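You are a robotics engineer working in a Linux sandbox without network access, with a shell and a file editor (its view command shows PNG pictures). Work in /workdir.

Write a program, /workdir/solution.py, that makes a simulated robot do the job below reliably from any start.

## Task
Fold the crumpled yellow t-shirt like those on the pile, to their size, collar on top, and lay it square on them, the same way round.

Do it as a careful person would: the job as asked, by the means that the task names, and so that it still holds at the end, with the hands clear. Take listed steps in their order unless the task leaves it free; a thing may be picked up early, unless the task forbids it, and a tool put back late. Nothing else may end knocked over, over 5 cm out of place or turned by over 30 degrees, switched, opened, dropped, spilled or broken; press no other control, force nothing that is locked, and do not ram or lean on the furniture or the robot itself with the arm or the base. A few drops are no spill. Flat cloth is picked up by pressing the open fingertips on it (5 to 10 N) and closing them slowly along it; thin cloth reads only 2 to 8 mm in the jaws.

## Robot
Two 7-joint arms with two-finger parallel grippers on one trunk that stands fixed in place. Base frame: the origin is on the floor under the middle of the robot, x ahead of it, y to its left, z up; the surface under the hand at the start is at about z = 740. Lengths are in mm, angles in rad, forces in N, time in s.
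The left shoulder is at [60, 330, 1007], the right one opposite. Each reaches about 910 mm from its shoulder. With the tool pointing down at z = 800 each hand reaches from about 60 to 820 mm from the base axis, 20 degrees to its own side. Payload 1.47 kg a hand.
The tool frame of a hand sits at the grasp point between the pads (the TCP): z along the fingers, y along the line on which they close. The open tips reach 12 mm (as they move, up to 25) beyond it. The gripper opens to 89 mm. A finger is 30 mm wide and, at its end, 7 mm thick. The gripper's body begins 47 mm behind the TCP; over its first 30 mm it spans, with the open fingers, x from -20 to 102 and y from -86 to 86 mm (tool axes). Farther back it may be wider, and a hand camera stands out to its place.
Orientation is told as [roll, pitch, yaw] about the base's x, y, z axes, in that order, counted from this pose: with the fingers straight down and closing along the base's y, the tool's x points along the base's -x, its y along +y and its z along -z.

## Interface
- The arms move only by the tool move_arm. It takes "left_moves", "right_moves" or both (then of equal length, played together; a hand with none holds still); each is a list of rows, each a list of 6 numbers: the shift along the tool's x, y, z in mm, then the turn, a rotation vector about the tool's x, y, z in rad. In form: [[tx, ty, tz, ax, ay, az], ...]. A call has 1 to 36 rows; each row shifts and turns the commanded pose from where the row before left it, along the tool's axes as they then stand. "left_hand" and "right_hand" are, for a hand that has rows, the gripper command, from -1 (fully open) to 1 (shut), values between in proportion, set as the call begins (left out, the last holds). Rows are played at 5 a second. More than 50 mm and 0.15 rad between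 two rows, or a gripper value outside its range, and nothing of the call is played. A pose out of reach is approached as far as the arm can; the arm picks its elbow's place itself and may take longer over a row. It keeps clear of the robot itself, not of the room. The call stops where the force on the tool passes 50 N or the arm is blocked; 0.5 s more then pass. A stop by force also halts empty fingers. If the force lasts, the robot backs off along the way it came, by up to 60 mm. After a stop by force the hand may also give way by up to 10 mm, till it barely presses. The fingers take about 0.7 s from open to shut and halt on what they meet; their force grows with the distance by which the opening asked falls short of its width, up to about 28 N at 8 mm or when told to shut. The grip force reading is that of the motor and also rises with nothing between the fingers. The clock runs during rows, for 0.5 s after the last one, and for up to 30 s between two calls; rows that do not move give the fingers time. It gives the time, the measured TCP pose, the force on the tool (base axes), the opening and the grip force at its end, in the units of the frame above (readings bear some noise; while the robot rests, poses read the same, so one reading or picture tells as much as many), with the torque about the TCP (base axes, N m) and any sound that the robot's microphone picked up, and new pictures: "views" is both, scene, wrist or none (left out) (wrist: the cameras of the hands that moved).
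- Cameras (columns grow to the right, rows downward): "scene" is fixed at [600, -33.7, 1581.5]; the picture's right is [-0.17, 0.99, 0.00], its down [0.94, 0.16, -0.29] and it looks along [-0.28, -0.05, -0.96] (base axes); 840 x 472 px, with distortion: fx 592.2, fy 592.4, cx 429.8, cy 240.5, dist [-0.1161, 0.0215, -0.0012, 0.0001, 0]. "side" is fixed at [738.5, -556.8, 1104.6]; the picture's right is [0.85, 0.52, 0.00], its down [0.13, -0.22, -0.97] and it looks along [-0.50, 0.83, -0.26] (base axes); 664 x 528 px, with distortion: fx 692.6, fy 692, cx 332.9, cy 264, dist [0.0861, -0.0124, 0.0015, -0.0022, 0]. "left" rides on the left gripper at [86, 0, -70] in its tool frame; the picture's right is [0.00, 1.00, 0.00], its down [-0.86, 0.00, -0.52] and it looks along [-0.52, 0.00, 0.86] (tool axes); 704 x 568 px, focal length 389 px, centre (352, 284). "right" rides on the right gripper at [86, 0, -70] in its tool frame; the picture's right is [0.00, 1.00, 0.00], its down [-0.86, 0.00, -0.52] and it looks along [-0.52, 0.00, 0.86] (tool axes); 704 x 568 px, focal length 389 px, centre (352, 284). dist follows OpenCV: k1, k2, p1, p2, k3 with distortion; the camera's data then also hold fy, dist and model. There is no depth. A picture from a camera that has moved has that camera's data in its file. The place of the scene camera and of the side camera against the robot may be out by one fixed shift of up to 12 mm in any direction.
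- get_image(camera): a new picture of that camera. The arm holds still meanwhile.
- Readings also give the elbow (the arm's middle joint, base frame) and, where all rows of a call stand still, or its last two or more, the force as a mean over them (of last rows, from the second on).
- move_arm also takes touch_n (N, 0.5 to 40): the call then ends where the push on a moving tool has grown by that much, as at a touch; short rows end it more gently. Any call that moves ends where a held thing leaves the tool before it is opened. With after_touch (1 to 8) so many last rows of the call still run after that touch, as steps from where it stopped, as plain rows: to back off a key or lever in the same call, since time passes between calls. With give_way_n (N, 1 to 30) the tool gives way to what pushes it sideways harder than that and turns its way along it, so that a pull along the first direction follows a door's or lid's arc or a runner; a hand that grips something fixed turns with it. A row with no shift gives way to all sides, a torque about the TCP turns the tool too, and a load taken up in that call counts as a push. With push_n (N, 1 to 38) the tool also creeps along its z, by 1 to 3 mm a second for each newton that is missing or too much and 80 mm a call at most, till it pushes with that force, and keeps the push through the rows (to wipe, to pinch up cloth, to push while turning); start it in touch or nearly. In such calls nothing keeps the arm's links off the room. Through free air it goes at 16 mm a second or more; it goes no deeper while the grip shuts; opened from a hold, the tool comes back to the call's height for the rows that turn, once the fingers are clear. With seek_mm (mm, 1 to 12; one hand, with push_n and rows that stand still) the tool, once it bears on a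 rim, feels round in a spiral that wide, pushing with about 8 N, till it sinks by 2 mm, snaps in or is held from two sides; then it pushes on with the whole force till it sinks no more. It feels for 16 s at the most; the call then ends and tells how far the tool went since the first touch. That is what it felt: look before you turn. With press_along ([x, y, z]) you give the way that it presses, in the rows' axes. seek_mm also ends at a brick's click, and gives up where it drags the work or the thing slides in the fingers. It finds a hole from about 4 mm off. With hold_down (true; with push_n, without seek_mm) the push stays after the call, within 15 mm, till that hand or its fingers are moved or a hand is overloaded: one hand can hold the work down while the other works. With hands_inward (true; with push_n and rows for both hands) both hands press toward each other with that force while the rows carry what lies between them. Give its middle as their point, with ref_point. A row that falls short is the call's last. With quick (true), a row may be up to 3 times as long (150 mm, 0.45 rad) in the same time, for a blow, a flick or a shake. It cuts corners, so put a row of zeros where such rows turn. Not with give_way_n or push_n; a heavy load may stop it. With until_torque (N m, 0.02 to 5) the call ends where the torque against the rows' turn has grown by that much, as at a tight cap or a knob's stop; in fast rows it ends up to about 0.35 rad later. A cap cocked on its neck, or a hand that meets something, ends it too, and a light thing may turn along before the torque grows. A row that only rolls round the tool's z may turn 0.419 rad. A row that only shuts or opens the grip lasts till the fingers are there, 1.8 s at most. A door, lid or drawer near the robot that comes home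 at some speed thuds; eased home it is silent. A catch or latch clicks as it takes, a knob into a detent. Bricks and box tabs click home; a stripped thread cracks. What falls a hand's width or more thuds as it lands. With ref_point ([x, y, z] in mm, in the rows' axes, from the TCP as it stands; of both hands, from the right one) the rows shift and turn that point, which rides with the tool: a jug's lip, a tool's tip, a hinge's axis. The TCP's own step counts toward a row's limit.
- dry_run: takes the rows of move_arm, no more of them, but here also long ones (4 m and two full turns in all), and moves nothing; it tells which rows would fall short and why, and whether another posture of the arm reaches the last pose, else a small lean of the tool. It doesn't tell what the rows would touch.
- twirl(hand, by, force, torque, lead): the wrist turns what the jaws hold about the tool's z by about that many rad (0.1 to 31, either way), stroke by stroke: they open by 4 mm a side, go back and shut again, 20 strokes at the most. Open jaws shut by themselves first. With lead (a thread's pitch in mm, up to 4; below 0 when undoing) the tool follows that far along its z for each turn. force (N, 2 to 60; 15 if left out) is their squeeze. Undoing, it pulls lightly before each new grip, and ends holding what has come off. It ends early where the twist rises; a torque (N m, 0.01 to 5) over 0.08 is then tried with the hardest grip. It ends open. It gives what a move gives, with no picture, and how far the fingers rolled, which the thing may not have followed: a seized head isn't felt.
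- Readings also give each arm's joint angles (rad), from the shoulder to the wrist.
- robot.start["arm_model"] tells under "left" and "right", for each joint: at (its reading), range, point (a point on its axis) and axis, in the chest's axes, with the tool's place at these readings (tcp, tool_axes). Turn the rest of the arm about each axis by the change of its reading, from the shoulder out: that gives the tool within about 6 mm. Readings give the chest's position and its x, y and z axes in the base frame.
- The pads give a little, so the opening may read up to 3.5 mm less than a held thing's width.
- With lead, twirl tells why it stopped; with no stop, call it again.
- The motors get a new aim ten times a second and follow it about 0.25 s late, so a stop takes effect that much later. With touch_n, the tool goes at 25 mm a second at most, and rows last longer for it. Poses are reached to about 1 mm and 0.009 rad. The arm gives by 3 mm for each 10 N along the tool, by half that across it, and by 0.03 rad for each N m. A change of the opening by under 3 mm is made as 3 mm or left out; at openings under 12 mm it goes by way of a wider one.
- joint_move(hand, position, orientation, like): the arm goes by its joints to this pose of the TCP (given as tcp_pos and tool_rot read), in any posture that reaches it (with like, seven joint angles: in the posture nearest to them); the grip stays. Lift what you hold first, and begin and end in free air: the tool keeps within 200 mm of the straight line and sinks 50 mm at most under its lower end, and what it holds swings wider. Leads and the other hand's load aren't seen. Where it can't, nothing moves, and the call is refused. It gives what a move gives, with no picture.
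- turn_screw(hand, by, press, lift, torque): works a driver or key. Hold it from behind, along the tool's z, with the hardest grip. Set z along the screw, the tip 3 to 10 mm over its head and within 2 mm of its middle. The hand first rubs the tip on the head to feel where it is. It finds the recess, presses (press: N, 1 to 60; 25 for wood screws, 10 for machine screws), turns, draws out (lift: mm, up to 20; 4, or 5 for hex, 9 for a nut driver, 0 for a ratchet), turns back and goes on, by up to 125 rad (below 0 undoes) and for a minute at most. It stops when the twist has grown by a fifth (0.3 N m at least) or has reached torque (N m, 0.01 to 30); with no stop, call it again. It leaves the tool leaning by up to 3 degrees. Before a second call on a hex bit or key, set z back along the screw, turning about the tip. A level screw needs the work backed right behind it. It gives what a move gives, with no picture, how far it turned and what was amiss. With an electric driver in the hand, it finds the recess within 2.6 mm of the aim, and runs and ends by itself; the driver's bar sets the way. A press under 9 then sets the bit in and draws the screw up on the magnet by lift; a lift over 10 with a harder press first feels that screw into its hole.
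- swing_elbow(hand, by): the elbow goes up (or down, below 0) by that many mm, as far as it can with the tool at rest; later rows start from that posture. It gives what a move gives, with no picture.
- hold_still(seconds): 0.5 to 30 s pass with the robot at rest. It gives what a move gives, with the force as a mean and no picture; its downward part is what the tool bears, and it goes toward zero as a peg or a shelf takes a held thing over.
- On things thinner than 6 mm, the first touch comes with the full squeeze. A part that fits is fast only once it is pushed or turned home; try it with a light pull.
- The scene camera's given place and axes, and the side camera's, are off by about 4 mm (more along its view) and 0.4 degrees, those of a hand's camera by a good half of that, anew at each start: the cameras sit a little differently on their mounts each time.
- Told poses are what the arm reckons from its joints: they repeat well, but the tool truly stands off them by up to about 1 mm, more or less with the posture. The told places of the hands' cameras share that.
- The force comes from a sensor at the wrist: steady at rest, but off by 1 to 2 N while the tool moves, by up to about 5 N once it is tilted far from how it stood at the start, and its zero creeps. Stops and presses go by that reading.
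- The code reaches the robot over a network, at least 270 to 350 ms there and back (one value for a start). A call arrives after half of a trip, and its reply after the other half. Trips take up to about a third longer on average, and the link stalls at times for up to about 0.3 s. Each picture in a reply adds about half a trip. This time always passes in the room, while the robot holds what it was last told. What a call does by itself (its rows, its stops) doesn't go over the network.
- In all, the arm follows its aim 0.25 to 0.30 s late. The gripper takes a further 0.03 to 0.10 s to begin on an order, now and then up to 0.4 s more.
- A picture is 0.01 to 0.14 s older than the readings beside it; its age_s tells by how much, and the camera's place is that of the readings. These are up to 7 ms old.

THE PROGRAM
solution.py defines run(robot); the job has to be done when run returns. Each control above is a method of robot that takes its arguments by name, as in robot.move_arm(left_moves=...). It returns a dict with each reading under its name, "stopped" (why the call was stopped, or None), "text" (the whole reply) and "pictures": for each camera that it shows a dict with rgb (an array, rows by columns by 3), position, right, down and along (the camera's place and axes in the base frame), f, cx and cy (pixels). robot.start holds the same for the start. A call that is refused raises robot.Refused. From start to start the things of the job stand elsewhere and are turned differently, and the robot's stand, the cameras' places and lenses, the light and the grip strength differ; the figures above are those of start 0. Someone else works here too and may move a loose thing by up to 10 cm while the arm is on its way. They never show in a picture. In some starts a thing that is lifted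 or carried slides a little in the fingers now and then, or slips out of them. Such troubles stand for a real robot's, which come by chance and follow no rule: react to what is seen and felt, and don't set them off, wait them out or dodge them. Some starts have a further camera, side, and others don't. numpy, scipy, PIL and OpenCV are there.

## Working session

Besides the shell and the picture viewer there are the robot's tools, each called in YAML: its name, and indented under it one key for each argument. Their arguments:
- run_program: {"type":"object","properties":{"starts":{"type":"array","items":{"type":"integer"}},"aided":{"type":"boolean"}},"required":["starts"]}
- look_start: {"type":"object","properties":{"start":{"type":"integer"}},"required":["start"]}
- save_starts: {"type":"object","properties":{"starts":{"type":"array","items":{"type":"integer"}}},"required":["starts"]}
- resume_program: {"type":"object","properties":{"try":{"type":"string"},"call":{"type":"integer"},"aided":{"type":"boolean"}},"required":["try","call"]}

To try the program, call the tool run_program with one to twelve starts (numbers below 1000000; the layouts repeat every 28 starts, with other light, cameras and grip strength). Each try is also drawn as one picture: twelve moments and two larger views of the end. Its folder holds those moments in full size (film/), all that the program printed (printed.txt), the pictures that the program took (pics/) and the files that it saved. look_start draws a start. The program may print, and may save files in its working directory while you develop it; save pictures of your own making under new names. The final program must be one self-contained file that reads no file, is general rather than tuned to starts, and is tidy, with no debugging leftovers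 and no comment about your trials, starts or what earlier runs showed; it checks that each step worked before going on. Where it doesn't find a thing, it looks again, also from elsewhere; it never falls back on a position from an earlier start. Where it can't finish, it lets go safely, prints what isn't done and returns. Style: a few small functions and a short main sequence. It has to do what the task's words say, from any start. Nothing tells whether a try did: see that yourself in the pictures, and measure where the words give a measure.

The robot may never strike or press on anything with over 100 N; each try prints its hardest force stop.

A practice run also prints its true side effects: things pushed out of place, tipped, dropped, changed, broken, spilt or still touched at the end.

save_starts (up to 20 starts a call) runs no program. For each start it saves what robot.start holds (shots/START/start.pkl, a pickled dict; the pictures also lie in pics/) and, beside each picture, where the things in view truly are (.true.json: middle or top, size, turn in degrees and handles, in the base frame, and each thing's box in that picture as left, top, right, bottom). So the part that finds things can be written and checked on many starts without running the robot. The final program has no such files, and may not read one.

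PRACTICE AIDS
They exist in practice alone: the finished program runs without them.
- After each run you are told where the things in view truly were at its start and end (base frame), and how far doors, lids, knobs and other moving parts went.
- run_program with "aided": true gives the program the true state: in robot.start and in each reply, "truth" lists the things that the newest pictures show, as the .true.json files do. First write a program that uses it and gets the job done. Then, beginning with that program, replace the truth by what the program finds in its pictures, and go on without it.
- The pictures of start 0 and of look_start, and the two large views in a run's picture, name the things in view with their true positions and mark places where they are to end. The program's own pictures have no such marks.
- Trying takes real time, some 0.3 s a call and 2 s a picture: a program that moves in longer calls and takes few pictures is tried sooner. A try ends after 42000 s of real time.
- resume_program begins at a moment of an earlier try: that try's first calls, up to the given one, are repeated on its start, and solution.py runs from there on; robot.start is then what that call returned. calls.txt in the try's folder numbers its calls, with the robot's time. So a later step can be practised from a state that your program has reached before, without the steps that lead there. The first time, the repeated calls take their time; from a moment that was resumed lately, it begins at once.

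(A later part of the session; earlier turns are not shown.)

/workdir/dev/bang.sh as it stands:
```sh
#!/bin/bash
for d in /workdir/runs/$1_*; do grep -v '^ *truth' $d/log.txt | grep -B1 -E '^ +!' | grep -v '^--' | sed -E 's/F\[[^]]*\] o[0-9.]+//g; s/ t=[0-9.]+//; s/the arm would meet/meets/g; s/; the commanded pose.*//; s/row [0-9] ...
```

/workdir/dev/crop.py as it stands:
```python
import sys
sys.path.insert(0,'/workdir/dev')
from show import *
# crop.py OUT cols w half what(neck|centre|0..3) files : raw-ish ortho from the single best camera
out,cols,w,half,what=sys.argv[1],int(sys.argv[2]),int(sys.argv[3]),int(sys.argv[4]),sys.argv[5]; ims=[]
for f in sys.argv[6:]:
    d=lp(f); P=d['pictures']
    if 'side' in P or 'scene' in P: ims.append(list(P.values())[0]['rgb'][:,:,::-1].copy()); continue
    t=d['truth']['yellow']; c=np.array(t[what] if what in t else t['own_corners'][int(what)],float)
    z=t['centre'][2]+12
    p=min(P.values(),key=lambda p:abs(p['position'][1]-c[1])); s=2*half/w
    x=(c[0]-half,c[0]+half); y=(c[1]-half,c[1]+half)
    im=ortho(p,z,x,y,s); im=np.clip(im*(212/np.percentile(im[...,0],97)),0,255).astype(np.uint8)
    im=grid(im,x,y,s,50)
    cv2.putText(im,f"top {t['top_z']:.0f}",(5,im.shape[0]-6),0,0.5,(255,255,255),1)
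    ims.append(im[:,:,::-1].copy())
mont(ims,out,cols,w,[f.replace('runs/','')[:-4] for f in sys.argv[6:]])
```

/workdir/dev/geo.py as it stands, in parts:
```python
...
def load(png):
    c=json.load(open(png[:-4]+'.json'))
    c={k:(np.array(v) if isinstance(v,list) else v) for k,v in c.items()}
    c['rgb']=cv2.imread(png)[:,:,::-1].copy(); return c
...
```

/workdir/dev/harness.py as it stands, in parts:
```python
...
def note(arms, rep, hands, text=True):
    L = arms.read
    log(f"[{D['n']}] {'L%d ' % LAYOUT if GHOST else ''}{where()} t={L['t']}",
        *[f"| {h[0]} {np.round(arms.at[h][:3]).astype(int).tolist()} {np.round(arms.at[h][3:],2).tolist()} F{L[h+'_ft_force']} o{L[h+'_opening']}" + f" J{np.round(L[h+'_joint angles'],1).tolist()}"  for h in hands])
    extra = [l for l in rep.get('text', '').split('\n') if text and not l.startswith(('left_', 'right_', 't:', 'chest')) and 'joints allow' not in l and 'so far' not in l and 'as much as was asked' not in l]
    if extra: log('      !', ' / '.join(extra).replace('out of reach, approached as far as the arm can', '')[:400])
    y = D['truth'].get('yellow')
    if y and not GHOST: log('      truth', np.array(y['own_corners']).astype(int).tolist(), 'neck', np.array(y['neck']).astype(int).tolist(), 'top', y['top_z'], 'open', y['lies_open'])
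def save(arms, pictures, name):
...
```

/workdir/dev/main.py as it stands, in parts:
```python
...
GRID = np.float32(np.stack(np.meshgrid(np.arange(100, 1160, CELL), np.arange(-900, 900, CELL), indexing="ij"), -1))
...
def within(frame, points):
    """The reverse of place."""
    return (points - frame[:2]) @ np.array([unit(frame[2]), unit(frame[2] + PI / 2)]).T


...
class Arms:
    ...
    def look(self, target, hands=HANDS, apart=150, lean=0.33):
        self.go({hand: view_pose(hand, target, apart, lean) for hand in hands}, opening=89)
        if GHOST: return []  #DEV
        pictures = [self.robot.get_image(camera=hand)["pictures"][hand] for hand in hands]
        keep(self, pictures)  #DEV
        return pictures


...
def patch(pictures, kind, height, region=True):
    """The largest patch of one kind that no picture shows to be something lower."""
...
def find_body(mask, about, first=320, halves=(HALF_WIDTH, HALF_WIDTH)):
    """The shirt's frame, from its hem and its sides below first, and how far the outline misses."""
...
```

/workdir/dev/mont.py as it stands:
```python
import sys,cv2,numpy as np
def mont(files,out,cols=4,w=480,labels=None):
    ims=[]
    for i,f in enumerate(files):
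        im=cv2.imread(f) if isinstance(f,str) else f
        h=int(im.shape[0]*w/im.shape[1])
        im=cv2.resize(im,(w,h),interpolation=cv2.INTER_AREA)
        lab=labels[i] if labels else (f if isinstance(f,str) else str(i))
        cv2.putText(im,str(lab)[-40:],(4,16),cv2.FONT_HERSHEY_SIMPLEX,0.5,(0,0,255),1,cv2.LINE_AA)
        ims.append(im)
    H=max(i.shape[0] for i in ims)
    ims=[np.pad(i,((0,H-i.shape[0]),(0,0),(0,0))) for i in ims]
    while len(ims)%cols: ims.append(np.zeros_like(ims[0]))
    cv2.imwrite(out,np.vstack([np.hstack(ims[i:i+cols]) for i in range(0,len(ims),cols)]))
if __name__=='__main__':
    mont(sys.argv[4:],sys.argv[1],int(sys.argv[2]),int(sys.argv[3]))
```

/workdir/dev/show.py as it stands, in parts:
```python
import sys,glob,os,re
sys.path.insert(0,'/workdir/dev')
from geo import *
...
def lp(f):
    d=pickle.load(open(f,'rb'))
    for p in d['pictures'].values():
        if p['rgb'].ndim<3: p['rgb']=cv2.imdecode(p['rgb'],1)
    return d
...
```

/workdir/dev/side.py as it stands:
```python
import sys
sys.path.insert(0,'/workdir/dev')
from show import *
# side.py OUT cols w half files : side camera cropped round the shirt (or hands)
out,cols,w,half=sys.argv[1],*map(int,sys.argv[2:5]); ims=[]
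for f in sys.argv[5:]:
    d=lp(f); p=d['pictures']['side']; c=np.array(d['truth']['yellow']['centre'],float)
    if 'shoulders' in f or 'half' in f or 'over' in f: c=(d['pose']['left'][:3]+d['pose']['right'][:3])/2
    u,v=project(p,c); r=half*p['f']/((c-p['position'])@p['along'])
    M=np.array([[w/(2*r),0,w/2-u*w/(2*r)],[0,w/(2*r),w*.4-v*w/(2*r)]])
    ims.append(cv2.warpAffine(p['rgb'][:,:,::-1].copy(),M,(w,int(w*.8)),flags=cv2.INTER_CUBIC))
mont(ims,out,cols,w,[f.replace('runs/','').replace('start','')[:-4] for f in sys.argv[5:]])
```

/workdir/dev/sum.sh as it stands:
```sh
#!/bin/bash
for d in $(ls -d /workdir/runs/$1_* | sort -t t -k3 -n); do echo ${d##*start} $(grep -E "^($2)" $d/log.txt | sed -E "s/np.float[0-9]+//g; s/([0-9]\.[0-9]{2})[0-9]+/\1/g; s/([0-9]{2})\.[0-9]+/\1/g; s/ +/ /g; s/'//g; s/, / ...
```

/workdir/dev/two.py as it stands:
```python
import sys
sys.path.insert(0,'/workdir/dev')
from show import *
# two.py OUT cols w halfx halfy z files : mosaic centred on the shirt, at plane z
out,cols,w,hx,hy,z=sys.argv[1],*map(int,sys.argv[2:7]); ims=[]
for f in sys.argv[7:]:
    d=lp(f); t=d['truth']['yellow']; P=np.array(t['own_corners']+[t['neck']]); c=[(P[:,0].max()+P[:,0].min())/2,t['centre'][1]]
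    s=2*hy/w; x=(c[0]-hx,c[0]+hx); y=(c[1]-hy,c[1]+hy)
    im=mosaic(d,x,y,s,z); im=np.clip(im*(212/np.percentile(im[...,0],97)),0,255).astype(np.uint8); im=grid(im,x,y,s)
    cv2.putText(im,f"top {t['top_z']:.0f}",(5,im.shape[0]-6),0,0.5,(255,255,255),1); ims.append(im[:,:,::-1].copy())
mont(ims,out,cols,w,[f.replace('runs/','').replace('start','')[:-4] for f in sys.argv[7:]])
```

```bash
cd /workdir; dev/sum.sh 023 'variant|width|fold|body|spine|onpile|corner|print' 520; dev/bang.sh 023 4 260; python3 dev/crop.py /tmp/a.png 4 380 170 centre runs/023_start{0,2,3,5,10,12,13,14,21,23,27}/v*_final.pkl
```

```text
0 variant {dz:-25,du:-10,grip:450,line:252,span:238,end:103,attempts:1} width 513 body [206,31,-0.05] 4.36 fold 134 272 -250 body [258,72,-0.05] 2.57 fold 30 251 -272 print 0 corner 450 [-0.05,0.25,0.0] 9.88 body [256,-50,-0.04] 2.42 corner 450 [-0.04,0.26,0.0] 10 body [263,-39,-0.05] 2.36 spine 241 onpile [-131,-103] [118,107]
2 variant {dz:-25,du:-10,grip:450,line:252,span:250,end:103,attempts:1} width 486 body [197,136,-0.33] 4.75 fold 150 232 -247 body [270,69,0.0] 2.91 fold 31 238 -283 print 0 corner 450 [0.0,0.28,0.0] 10 body [289,-40,-0.02] 4.53 corner 450 [-0.02,0.45,0.0] 10 body [288,-27,-0.04] 3.60 spine 244 onpile [-132,-125] [116,119]
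3 variant {dz:-25,du:-10,grip:450,line:260,span:238,end:103,attempts:1} width 506 body [175,21,-0.13] 4.73 fold 151 261 -250 body [261,38,-0.02] 3.18 fold 17 255 -266 print 0 corner 450 [-0.02,0.37,0.0] 10 body [266,-50,-0.0] 3.30 corner 450 [-0.0,0.29,0.0] 9.97 body [274,-34,-0.01] 3.36 spine 239 onpile [-130,-109] [124,116]
5 variant {dz:-25,du:-10,grip:450,line:260,span:250,end:103,attempts:1} width 495 body [210,87,-0.2] 3.39 fold 126 256 -253 body [267,72,-0.0] 3.35 fold 26 259 -254 print 0 corner 450 [-0.0,0.27,0.0] 10 body [272,-31,-0.04] 3.26 corner 450 [-0.04,0.4,0.0] 10 body [279,-30,-0.01] 1.83 spine 240 onpile [-129,-106] [120,118]
7 variant {dz:-25,du:-10,grip:450,line:252,span:238,end:103,attempts:1} width 517 body [169,302,-0.03] 3.5 fold 114 278 -269 body [202,299,0.04] 4.05 fold -6.53 276 -263 print 0 corner 450 [0.04,0.1,0.0] 129 body [209,200,0.03] 4.88 corner 420 [0.63,1.05,0.0] -2.77
10 variant {dz:-25,du:-10,grip:450,line:252,span:250,end:103,attempts:1} width 487 body [183,-56,-0.19] 3.53 fold 150 253 -258 body [265,-77,-0.0] 2.99 fold 2.16 255 -260 print 0 corner 450 [-0.0,0.24,0.0] 9.96 body [275,24,0.01] 5.07 corner 450 [0.01,0.46,0.0] 10 body [283,20,0.0] 1.92 spine 235 onpile [-124,-105] [117,103]
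12 variant {dz:-15,du:-10,grip:450,line:260,span:238,end:103,attempts:1} width 516 body [209,70,-0.08] 3.25 fold 130 275 -264 body [264,73,-0.03] 3.35 fold 5.78 261 -260 print 0 corner 450 [-0.03,0.26,0.0] 10 body [268,-39,-0.06] 2.66 corner 450 [-0.06,0.32,0.0] 10 body [275,-44,-0.04] 3.72 spine 239 onpile [-131,-105] [119,126]
13 variant {dz:-15,du:-10,grip:450,line:260,span:250,end:103,attempts:1} width 489 body [282,50,-0.13] 4.03 fold 128 263 -250 body [313,63,-0.04] 2.82 fold 32 253 -263 print 0 corner 450 [-0.04,0.5,0.0] 10 body [318,-39,-0.07] 3.15 corner 450 [0.03,0.52,0.0] 10 body [324,-29,-0.08] 3.01 spine 248 onpile [-120,-119] [130,131]
14 variant {dz:-15,du:-10,grip:450,line:252,span:238,end:103,attempts:1} width 512 body [184,188,-0.15] 5.05 fold 132 262 -263 body [240,178,-0.06] 3.72 fold 13 263 -262 print 0 corner 450 [-0.06,0.1,0.0] 48 body [236,49,-0.05] 3.96 corner 450 [0.05,0.52,0.0] 10 body [241,46,-0.02] 3.31 spine 229 onpile [-136,-98] [100,93]
21 variant {dz:-15,du:-10,grip:450,line:252,span:250,end:103,attempts:1} width 504 body [194,206,-0.03] 3.77 fold 125 273 -262 body [231,210,-0.0] 2.81 fold 2.07 269 -258 print 0 corner 450 [-0.0,0.1,0.0] 70 body [233,109,-0.03] 2.06 corner 420 [0.17,0.63,0.0] 10 body [238,122,-0.02] 6.94 spine 236 onpile [-121,-111] [122,104]
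23 variant {dz:-15,du:-10,grip:450,line:260,span:238,end:103,attempts:1} width 505 body [273,11,-0.09] 4.42 fold 127 270 -258 body [307,22,-0.02] 3.27 fold 16 257 -262 print 0 corner 450 [-0.12,0.59,0.0] 10 body [313,-39,-0.05] 2.45 corner 450 [0.05,0.53,0.0] 10 body [321,-29,-0.05] 3.51 spine 242 onpile [-128,-121] [121,133]
27 variant {dz:-15,du:-10,grip:450,line:260,span:250,end:103,attempts:1} width 473 body [333,118,-0.13] 2.97 fold 131 272 -247 body [367,116,-0.0] 2.01 fold 22 261 -256 print 0 corner 450 [-0.1,0.59,0.0] 10 body [371,21,-0.06] 8.21 corner 420 [0.44,0.93,0.0] 12 body [366,30,-0.1] 8.81 spine 262 onpile [-126,-127] [126,135]
10: [13] take_sleeves | l [393,-232,1326] [0.13,1.36,-0.3]  ! left hand : (row 25: meets the other arm; short by 9.0 mm and 0.052 rad)
10: [126] slide_pile | r [495,-513,815] [-1.45,0.75,0.0]  ! stopped in row 3 (right hand): the held thing left the tool
12: [105] stack.go | l [407,62,1042] [-1.57,0.43,0.3]  ! left hand : (row 6: joint 6,7 at its end (1 is at the shoulder); short by 38.0 mm and 0.07 rad)
27: [49] fold_sides.fold_side | l [827,-131,756] [-0.07,0.95,-0.39]  | r [475,-216,793] [0.0,0.5,0.03]  ! left hand : (row 9: the arm is stretched; short by 10.0 mm and 0.0 rad)
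7: [61] fold_sides.fold_side.pinch | l [326,464,749] [0.03,0.06,0.0]  | r [625,369,771] [0.62,1.07,0.01]  ! right hand : (row 2: the arm is stretched; short by 9.0 mm and 0.017 rad)
7: [62] fold_sides.fold_side.pinch | l [327,465,746] [0.02,0.07,0.0]  | r [625,369,772] [0.62,1.06,0.01]  ! right hand : (row 1: the arm is stretched; short by 0.0 mm and 0.0 rad)
7: [63] fold_sides.fold_side.pinch | l [327,465,744] [0.02,0.06,0.0]  | r [625,369,771] [0.62,1.06,0.01]  ! right hand : (row 1: the arm is stretched; short by 0.0 mm and 0.0 rad)
7: [64] fold_sides.fold_side.pinch | l [328,465,742] [0.02,0.06,0.0]  | r [625,369,772] [0.62,1.06,0.01]  ! right hand : (row 1: the arm is stretched; short by 0.0 mm and 0.0 rad)
```

View /tmp/a.png

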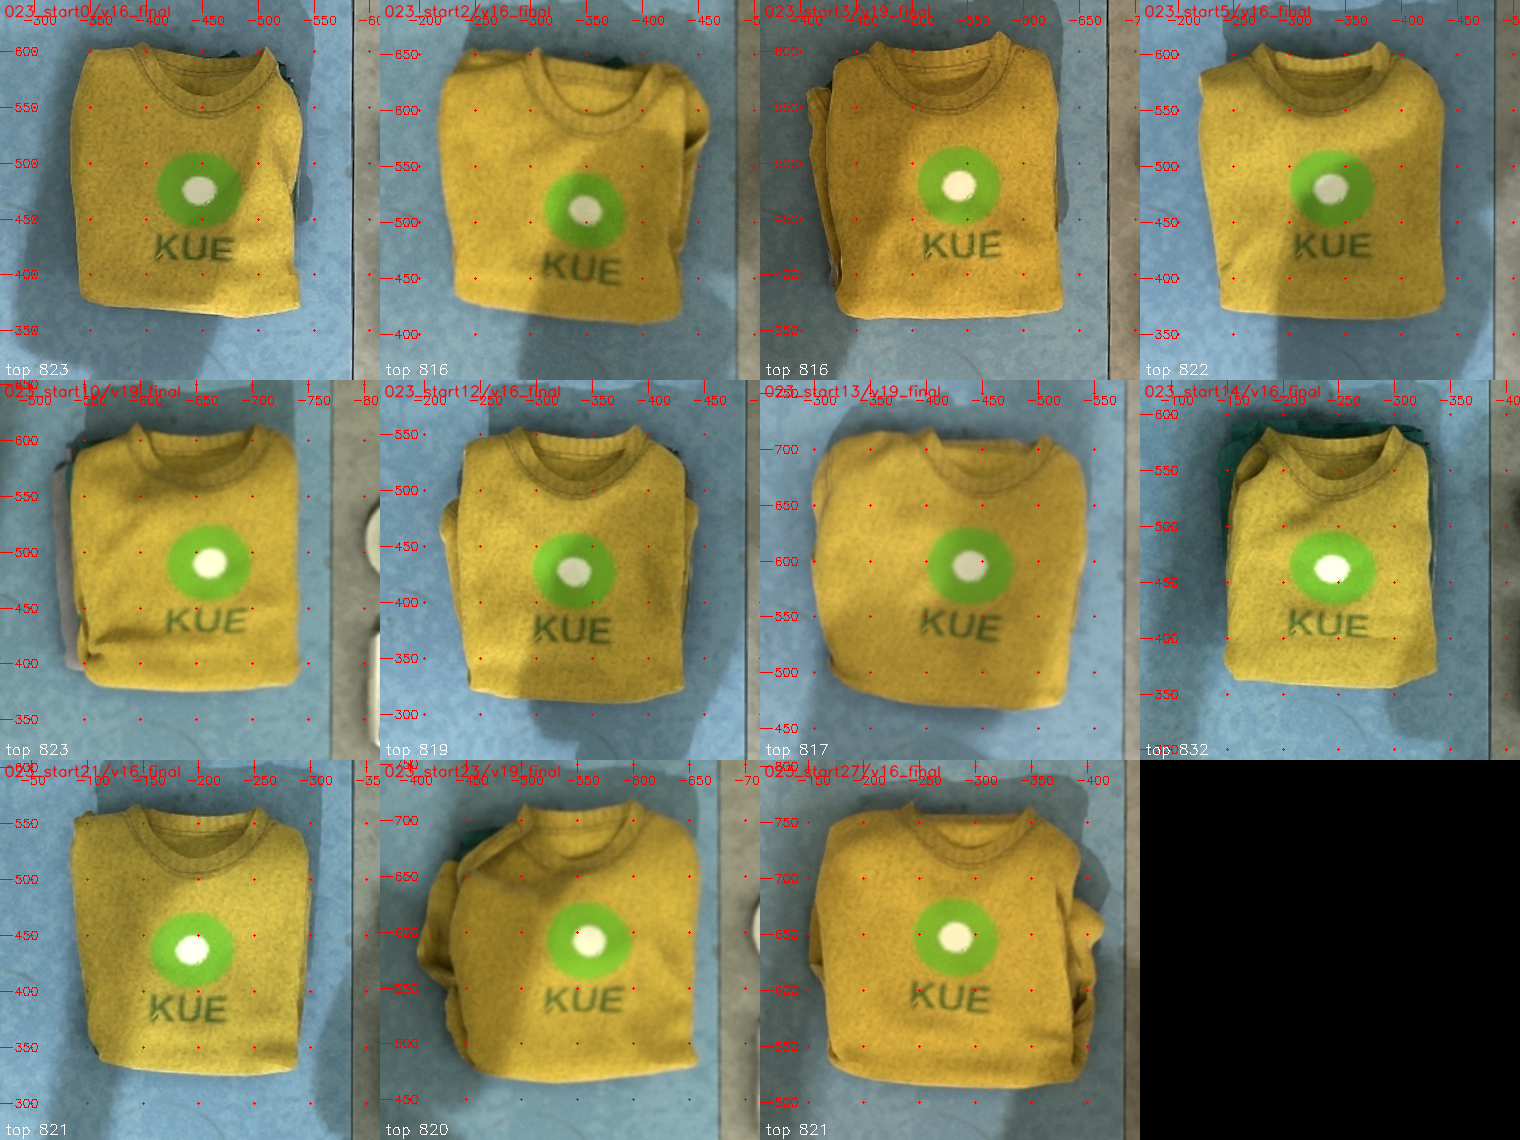

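```bash
cd /workdir; ls runs/023_start12 runs/023_start23 | tr '\n' ' '; f=""; for k in 0 2 3 5 10 12 13 14 21 23 27; do f="$f $(ls runs/023_start$k/v*_fold_sides.pkl | tail -1)"; done; python3 dev/two.py /tmp/a.png 6 270 270 150 750 $f; python3 dev/two.py /tmp/b.png 6 270 160 150 760 runs/023_start{0,2,3,5,10,12,13,14,21,23,27}/v*_stack.pkl
```

```text
runs/023_start12: calls.txt film film.png log.txt pics printed.txt solution.py v01_init.pkl v02_take_sleeves.pkl v03_take_sleeves.pkl v04_open_out.pkl v05_open_out.pkl v06_over.pkl v07_fold_sides.pkl v08_over.pkl v09_fold_sides.pkl v10_half.pkl v11_find_pile.pkl v12_stack.pkl v13_spine.pkl v14_on.pkl v15_inspect_pile.pkl v16_final.pkl v17_end.pkl  runs/023_start23: calls.txt film film.png log.txt pics printed.txt solution.py v01_init.pkl v02_take_sleeves.pkl v03_take_sleeves.pkl v04_open_out.pkl v05_open_out.pkl v06_over.pkl v07_fold_sides.pkl v08_over.pkl v09_fold_sides.pkl v10_half.pkl v11_find_pile.pkl v12_slid.pkl v13_find_pile.pkl v14_stack.pkl v15_spine.pkl v16_on.pkl v17_inspect_pile.pkl v18_slid.pkl v19_final.pkl v20_end.pkl 
```

View /tmp/a.png

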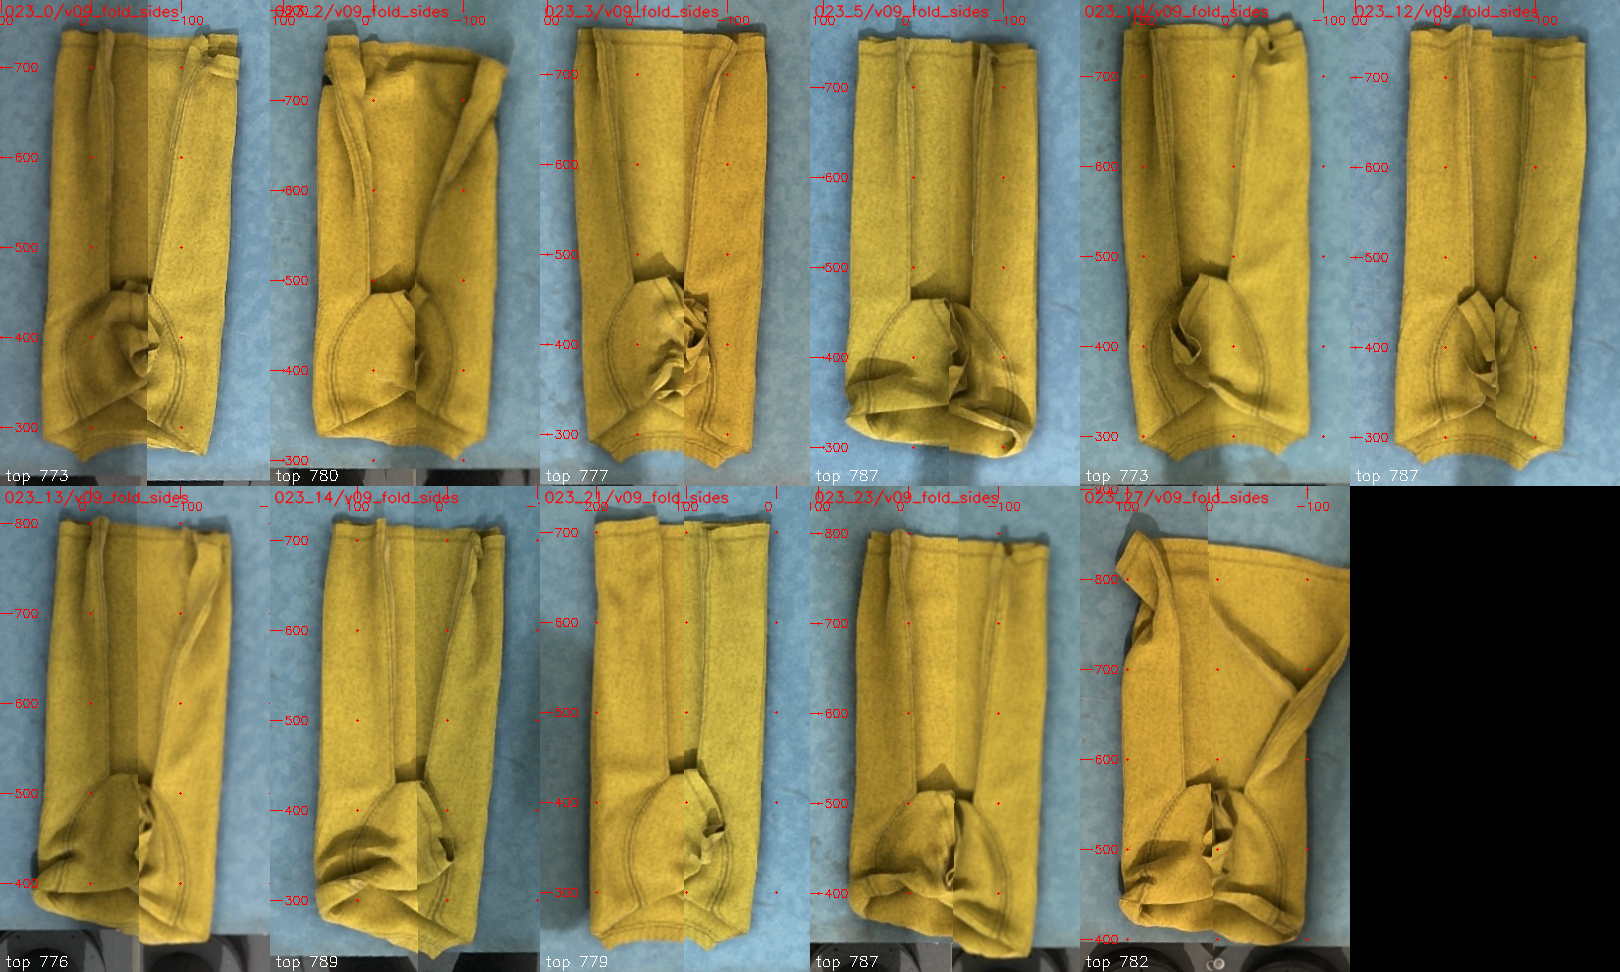

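View /tmp/b.png

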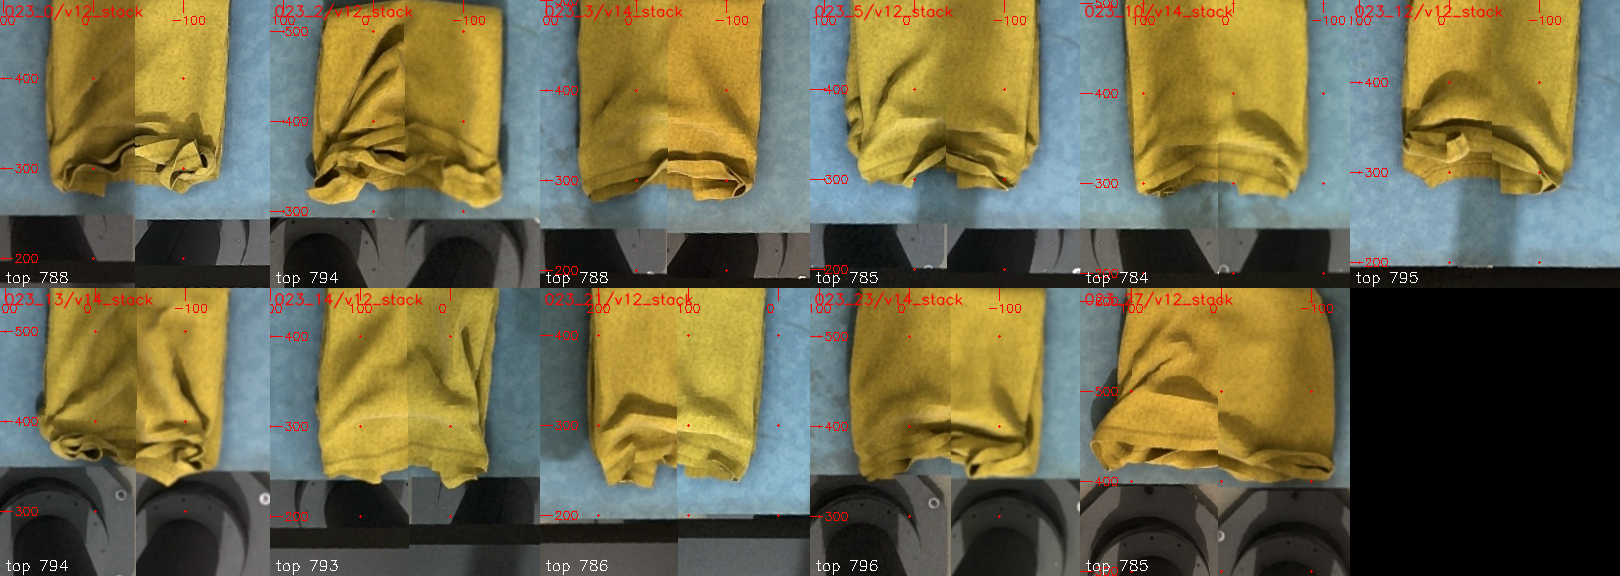

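```bash
cd /workdir; ls runs/023_start*/v*_spine.pkl | tr '\n' ' '; python3 dev/side.py /tmp/a.png 5 320 190 runs/023_start*/v*_spine.pkl runs/023_start*/v*_end.pkl
```

```text
runs/023_start0/v13_spine.pkl runs/023_start10/v15_spine.pkl runs/023_start12/v13_spine.pkl runs/023_start13/v15_spine.pkl runs/023_start14/v13_spine.pkl runs/023_start2/v13_spine.pkl runs/023_start21/v13_spine.pkl runs/023_start23/v15_spine.pkl runs/023_start27/v13_spine.pkl runs/023_start3/v15_spine.pkl runs/023_start5/v13_spine.pkl 
```

View /tmp/a.png

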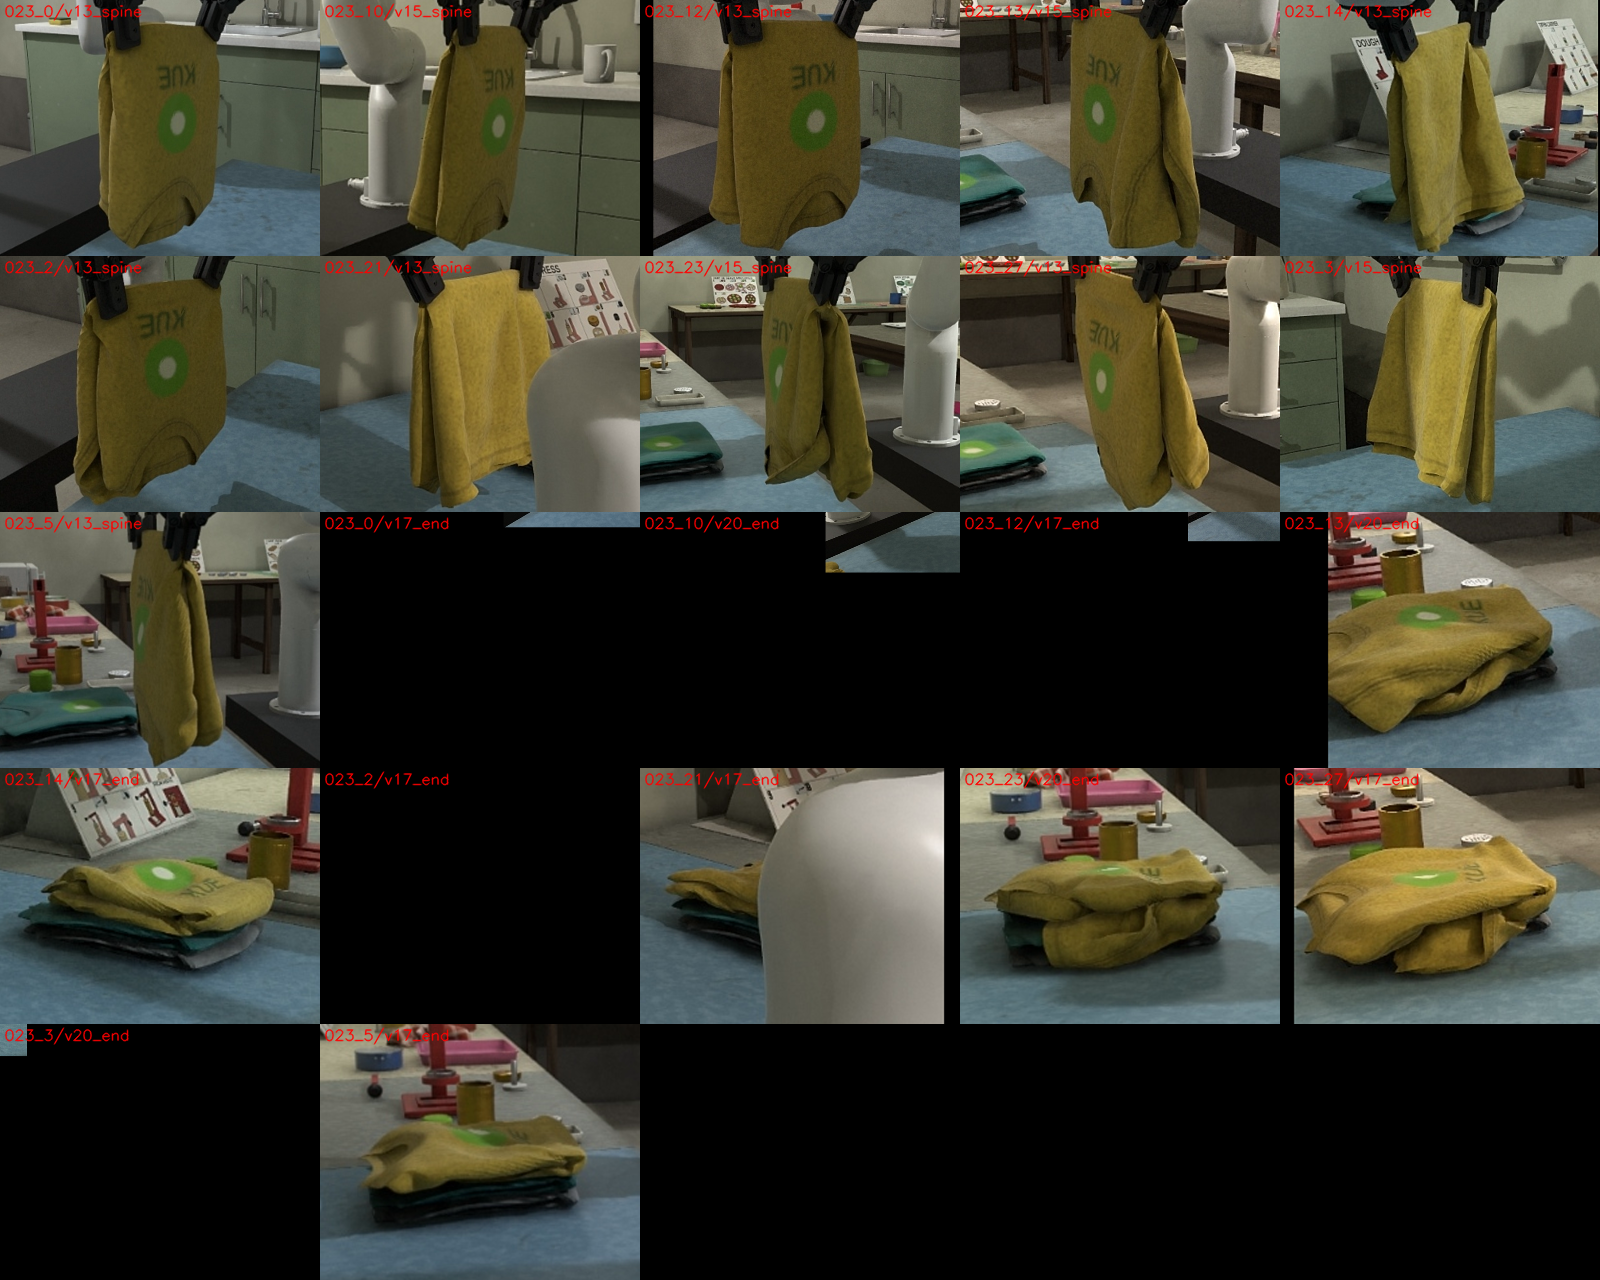

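```bash
cd /workdir; cat > dev/track.py <<'E'
import sys,glob,pickle,re,numpy as np
# track.py RUN : hem corners across (v) relative to the packet's middle, at each stage
for d in sorted(glob.glob(f'/workdir/runs/{sys.argv[1]}_start*'),key=lambda s:int(s.split('start')[1])):
    out=[]
    fs=sorted(glob.glob(d+'/v*.pkl'))
    names=[re.sub(r'.*v\d+_|.pkl','',f) for f in fs]
    for want in sys.argv[2:]:
        idx=[i for i,n in enumerate(names) if n==want]
        if not idx: continue
        k=pickle.load(open(fs[idx[-1]],'rb')); t=k['truth']['yellow']
        c=np.array(t['centre']); 
        if want in('spine','half','on'): c=(k['pose']['left'][:3]+k['pose']['right'][:3])/2
        P=np.array(t['own_corners'][:2])-[c[0],c[1],740]
        out.append(want[:5]+' '+' '.join('(%d,%d,%d)'%tuple(p) for p in P))
    print(d.split('start')[1],' | '.join(out))
E
python3 dev/track.py 023 fold_sides half stack spine inspect_pile; grep -E 'stack\.pinch|\] stack ' runs/023_start12/log.txt | sed -E 's/J\[[^]]*\]//g' | cut -c1-200; python3 dev/side.py /tmp/a.png 4 400 170 runs/023_start{0,2,5,12,13,14,23,27}/v*_half.pkl
```

```text
0 fold_ (248,39,23) (232,-83,9) | half (10,35,54) (-1,-50,48) | stack (-132,39,11) (-109,-47,38) | spine (-12,51,68) (-16,-55,88) | inspe (98,57,65) (98,-59,52)
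2 fold_ (238,94,16) (193,-99,17) | half (5,101,35) (15,-85,37) | stack (-104,114,25) (-80,-95,33) | spine (-35,109,55) (-53,-93,70) | inspe (129,93,14) (103,-99,44)
3 fold_ (250,81,19) (239,-71,23) | half (0,73,55) (-2,-50,68) | stack (-130,82,5) (-121,-31,5) | spine (-34,92,87) (-16,-43,85) | inspe (98,115,50) (84,-39,53)
5 fold_ (247,47,24) (239,-57,17) | half (13,54,57) (-5,-42,50) | stack (-122,40,2) (-114,-28,19) | spine (-9,62,82) (-23,-45,94) | inspe (90,77,63) (82,-47,43)
7 fold_ (250,137,2) (242,-85,32)
10 fold_ (243,71,20) (239,-58,20) | half (-1,66,63) (-8,-36,62) | stack (-132,51,7) (-129,-33,2) | spine (-27,65,85) (-10,-57,79) | inspe (91,76,46) (111,-46,48)
12 fold_ (256,31,23) (242,-51,18) | half (22,48,47) (9,-44,55) | stack (-64,47,54) (-127,-22,7) | spine (-15,112,73) (-20,-49,87) | inspe (61,107,2) (79,-62,43)
13 fold_ (254,41,22) (230,-95,17) | half (0,32,46) (-6,-91,42) | stack (-101,47,44) (-100,-81,38) | spine (-28,116,70) (-43,-91,91) | inspe (93,95,21) (62,-105,43)
14 fold_ (254,26,21) (225,-85,20) | half (22,44,64) (-4,-60,43) | stack (-131,37,2) (-133,-51,2) | spine (-17,31,72) (-37,-46,88) | inspe (117,39,44) (74,-43,43)
21 fold_ (257,21,12) (236,-35,11) | half (24,35,57) (11,-31,50) | stack (-139,24,4) (-125,-17,11) | spine (-24,69,60) (-33,-53,89) | inspe (127,94,44) (75,-55,44)
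23 fold_ (254,56,24) (235,-67,18) | half (1,64,47) (0,-47,56) | stack (-119,74,2) (-100,-39,48) | spine (-17,95,79) (-16,-60,85) | inspe (84,102,4) (88,-76,45)
27 fold_ (248,93,25) (210,-167,2) | half (3,99,46) (-3,-133,40) | stack (-101,121,32) (-96,-134,32) | spine (-23,129,87) (-59,-127,107) | inspe (64,102,2) (27,-120,19)
[93] stack.pinch.go t=226.2 | l [507, 26, 836] [-1.63, 0.6, 0.0] F[-1.1, 0.2, -0.2] o43.6  | r [496, -126, 824] [-1.62, -0.1, -0.01] F[0.7, -0.1, -0.3] o44.0 
[94] stack.pinch t=227.8 | l [507, 26, 756] [-1.63, 0.6, 0.0] F[-1.0, 0.2, 1.4] o43.6  | r [498, -126, 749] [-1.63, -0.1, 0.0] F[0.4, -0.4, 0.7] o44.0 
[95] stack.pinch t=229.3 | l [507, 22, 754] [-1.63, 0.6, -0.0] F[-1.3, 1.1, 3.6] o44.0  | r [498, -126, 746] [-1.63, -0.1, -0.0] F[-0.7, -1.0, 6.7] o44.4 
[96] stack.pinch t=231.4 | l [508, 21, 754] [-1.63, 0.6, -0.0] F[-2.0, 1.5, 7.2] o4.4  | r [500, -125, 748] [-1.63, -0.1, 0.0] F[-0.4, -0.6, 7.4] o6.4 
[97] stack t=234.8 | l [408, 28, 1040] [-1.63, 0.6, 0.0] F[-1.4, -0.4, -0.3] o4.4  | r [400, -121, 1040] [-1.63, -0.1, 0.0] F[0.4, 0.3, -1.0] o6.4 
[99] stack t=239.2 | l [574, -264, 1043] [-1.57, 0.71, 0.09] F[-1.6, -0.3, -0.2] o4.4  | r [574, -414, 1043] [-1.57, -0.1, 0.0] F[0.2, 0.4, -0.8] o6.4 
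[100] stack t=246.1 | l [336, -264, 805] [-1.57, 0.6, 0.7] F[-0.9, -0.3, 1.2] o3.6  | r [336, -414, 805] [-1.57, -0.27, 0.59] F[0.2, 1.7, -1.7] o6.0 
[104] stack t=252.7 | l [312, -139, 973] [-1.57, 0.6, 0.7] F[-1.4, 0.5, 0.1] o35.6 
```

View /tmp/a.png

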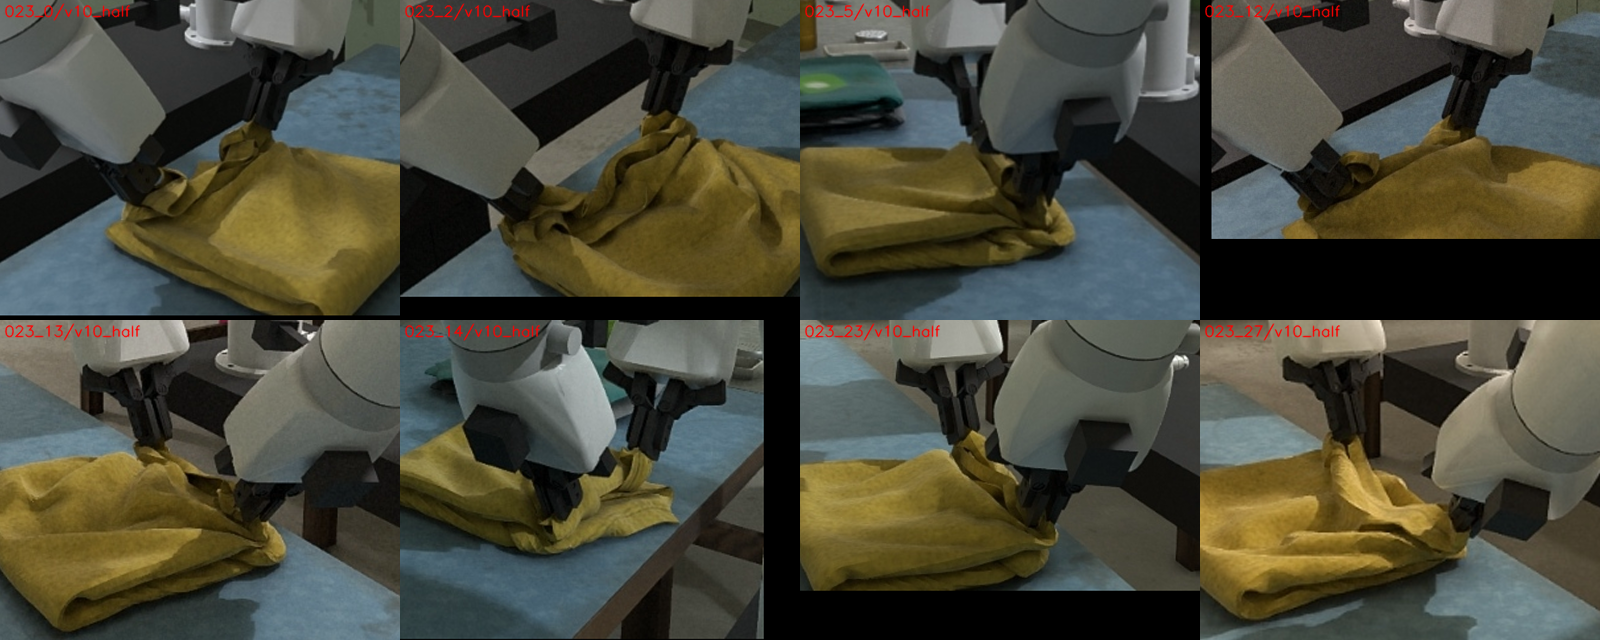

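```bash
cd /workdir; python3 dev/track.py 022 fold_sides stack spine final; cat > dev/edges.py <<'E'
import sys,glob,re
sys.path.insert(0,'/workdir/dev')
exec(open('/workdir/dev/main.py').read())
GHOST=False
def log(*a): pass
from show import lp
for d in sorted(glob.glob(f'/workdir/runs/{sys.argv[1]}_start*'),key=lambda s:int(s.split('start')[1])):
    fs=sorted(glob.glob(d+'/v*_fold_sides.pkl'))
    if len(fs)<2: continue
    k=lp(fs[-1]); m=patch(list(k['pictures'].values()),'shirt',10); t=k['truth']['yellow']
    f,_=find_body(m,0,230,(100,100)) if len(sys.argv)<3 else (None,0)
    n=within(f,np.array(t['neck'][:2])); ins=within(f,GRID[m])
    us=(60,100,150,200,255,330,400,450)
    L=[int(ins[np.abs(ins[:,0]-u)<5,1].max()) for u in us]; R=[int(-ins[np.abs(ins[:,0]-u)<5,1].min()) for u in us]
    print(d.split('start')[1],'neck',n.round(),'L',*L,' R',*R,' W',*np.add(L,R),'tips',within(f,np.array(t['own_corners'])[2:,:2]).round().astype(int).tolist())
E
python3 dev/edges.py 023
```

```text
0 fold_ (257,38,20) (233,-70,13) | stack (-140,51,8) (-125,-40,2) | spine (-20,68,69) (-27,-44,97) | final (113,115,32) (77,-51,46)
2 fold_ (245,26,18) (219,-172,10) | stack (-103,56,9) (-82,-131,28) | spine (6,115,107) (-67,-117,111) | final (49,136,3) (43,-110,25)
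3 fold_ (248,155,4) (237,-163,2)
4 fold_ (254,40,22) (239,-51,21) | stack (-117,52,9) (-111,-42,9) | spine (-13,76,79) (-27,-83,89) | final (105,66,45) (70,-99,43)
7 fold_ (229,21,16) (233,-76,17) | stack (-127,67,4) (-74,-29,39) | spine (-7,65,81) (-29,-41,74) | final (87,77,44) (117,-33,45)
10 
12 fold_ (248,29,13) (248,-48,25) | stack (-56,30,54) (-124,-32,10) | spine (-27,43,93) (-25,-55,94) | final (90,37,45) (82,-72,49)
13 fold_ (253,58,21) (225,-54,30) | stack (-115,73,11) (-108,-35,8) | spine (-29,72,95) (-18,-52,98) | final (85,80,43) (74,-65,46)
14 fold_ (257,49,24) (239,-53,25) | stack (-72,43,42) (-141,-41,10) | spine (-15,73,73) (-20,-46,86) | final (134,80,48) (110,-43,46)
21 fold_ (257,39,13) (230,-50,16) | stack (-134,52,18) (-116,-41,6) | spine (-36,61,68) (-36,-56,100) | final (105,71,44) (69,-56,44)
23 fold_ (230,118,14) (244,-53,16) | stack (-91,119,37) (-112,-53,16) | spine (-32,114,62) (-17,-82,99) | final (111,92,23) (41,-108,43)
27 fold_ (256,64,17) (242,-57,19) | stack (-95,50,38) (-109,-45,28) | spine (-17,81,86) (-20,-56,96) | final (81,103,46) (76,-77,45)
0 neck [15. -3.] L 99 102 101 99 100 103 104 102  R 92 95 97 98 100 99 102 102  W 191 197 198 197 200 202 206 204 tips [[114, 37], [115, -8]]
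2 neck [30. -5.] L 97 100 99 96 100 102 101 98  R 94 97 98 99 100 98 96 105  W 191 197 197 195 200 200 197 203 tips [[124, 24], [119, -15]]
3 neck [ 5. -3.] L 97 100 101 101 106 109 112 109  R 90 91 93 96 99 102 101 100  W 187 191 194 197 205 211 213 209 tips [[82, -23], [120, -27]]
5 neck [32.  1.] L 100 103 101 100 99 99 98 99  R 107 107 108 105 106 106 103 100  W 207 210 209 205 205 205 201 199 tips [[88, -16], [102, -18]]
10 neck [  3. -12.] L 91 96 96 97 101 102 101 99  R 101 99 99 102 100 103 102 100  W 192 195 195 199 201 205 203 199 tips [[97, 34], [114, -11]]
12 neck [ 6. 16.] L 97 99 99 97 97 98 99 97  R 90 92 94 96 96 101 100 96  W 187 191 193 193 193 199 199 193 tips [[94, 4], [100, 9]]
13 neck [20.  2.] L 97 96 95 97 100 101 100 99  R 103 102 103 103 102 103 100 96  W 200 198 198 200 202 204 200 195 tips [[83, -4], [102, -10]]
14 neck [18. 13.] L 90 96 95 95 98 102 100 96  R 89 91 95 96 97 102 100 97  W 179 187 190 191 195 204 200 193 tips [[87, 4], [100, -48]]
21 neck [ 7. 12.] L 91 92 91 90 91 89 89 92  R 92 95 96 97 98 98 97 98  W 183 187 187 187 189 187 186 190 tips [[103, 8], [114, -42]]
23 neck [47. -1.] L 102 106 106 105 107 110 111 104  R 99 99 100 98 100 101 99 99  W 201 205 206 203 207 211 210 203 tips [[116, 17], [92, 4]]
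27 neck [ 58. -18.] L 86 89 91 93 99 103 92 120  R 118 117 115 111 109 126 151 154  W 204 206 206 204 208 229 243 274 tips [[106, -21], [123, -5]]
```

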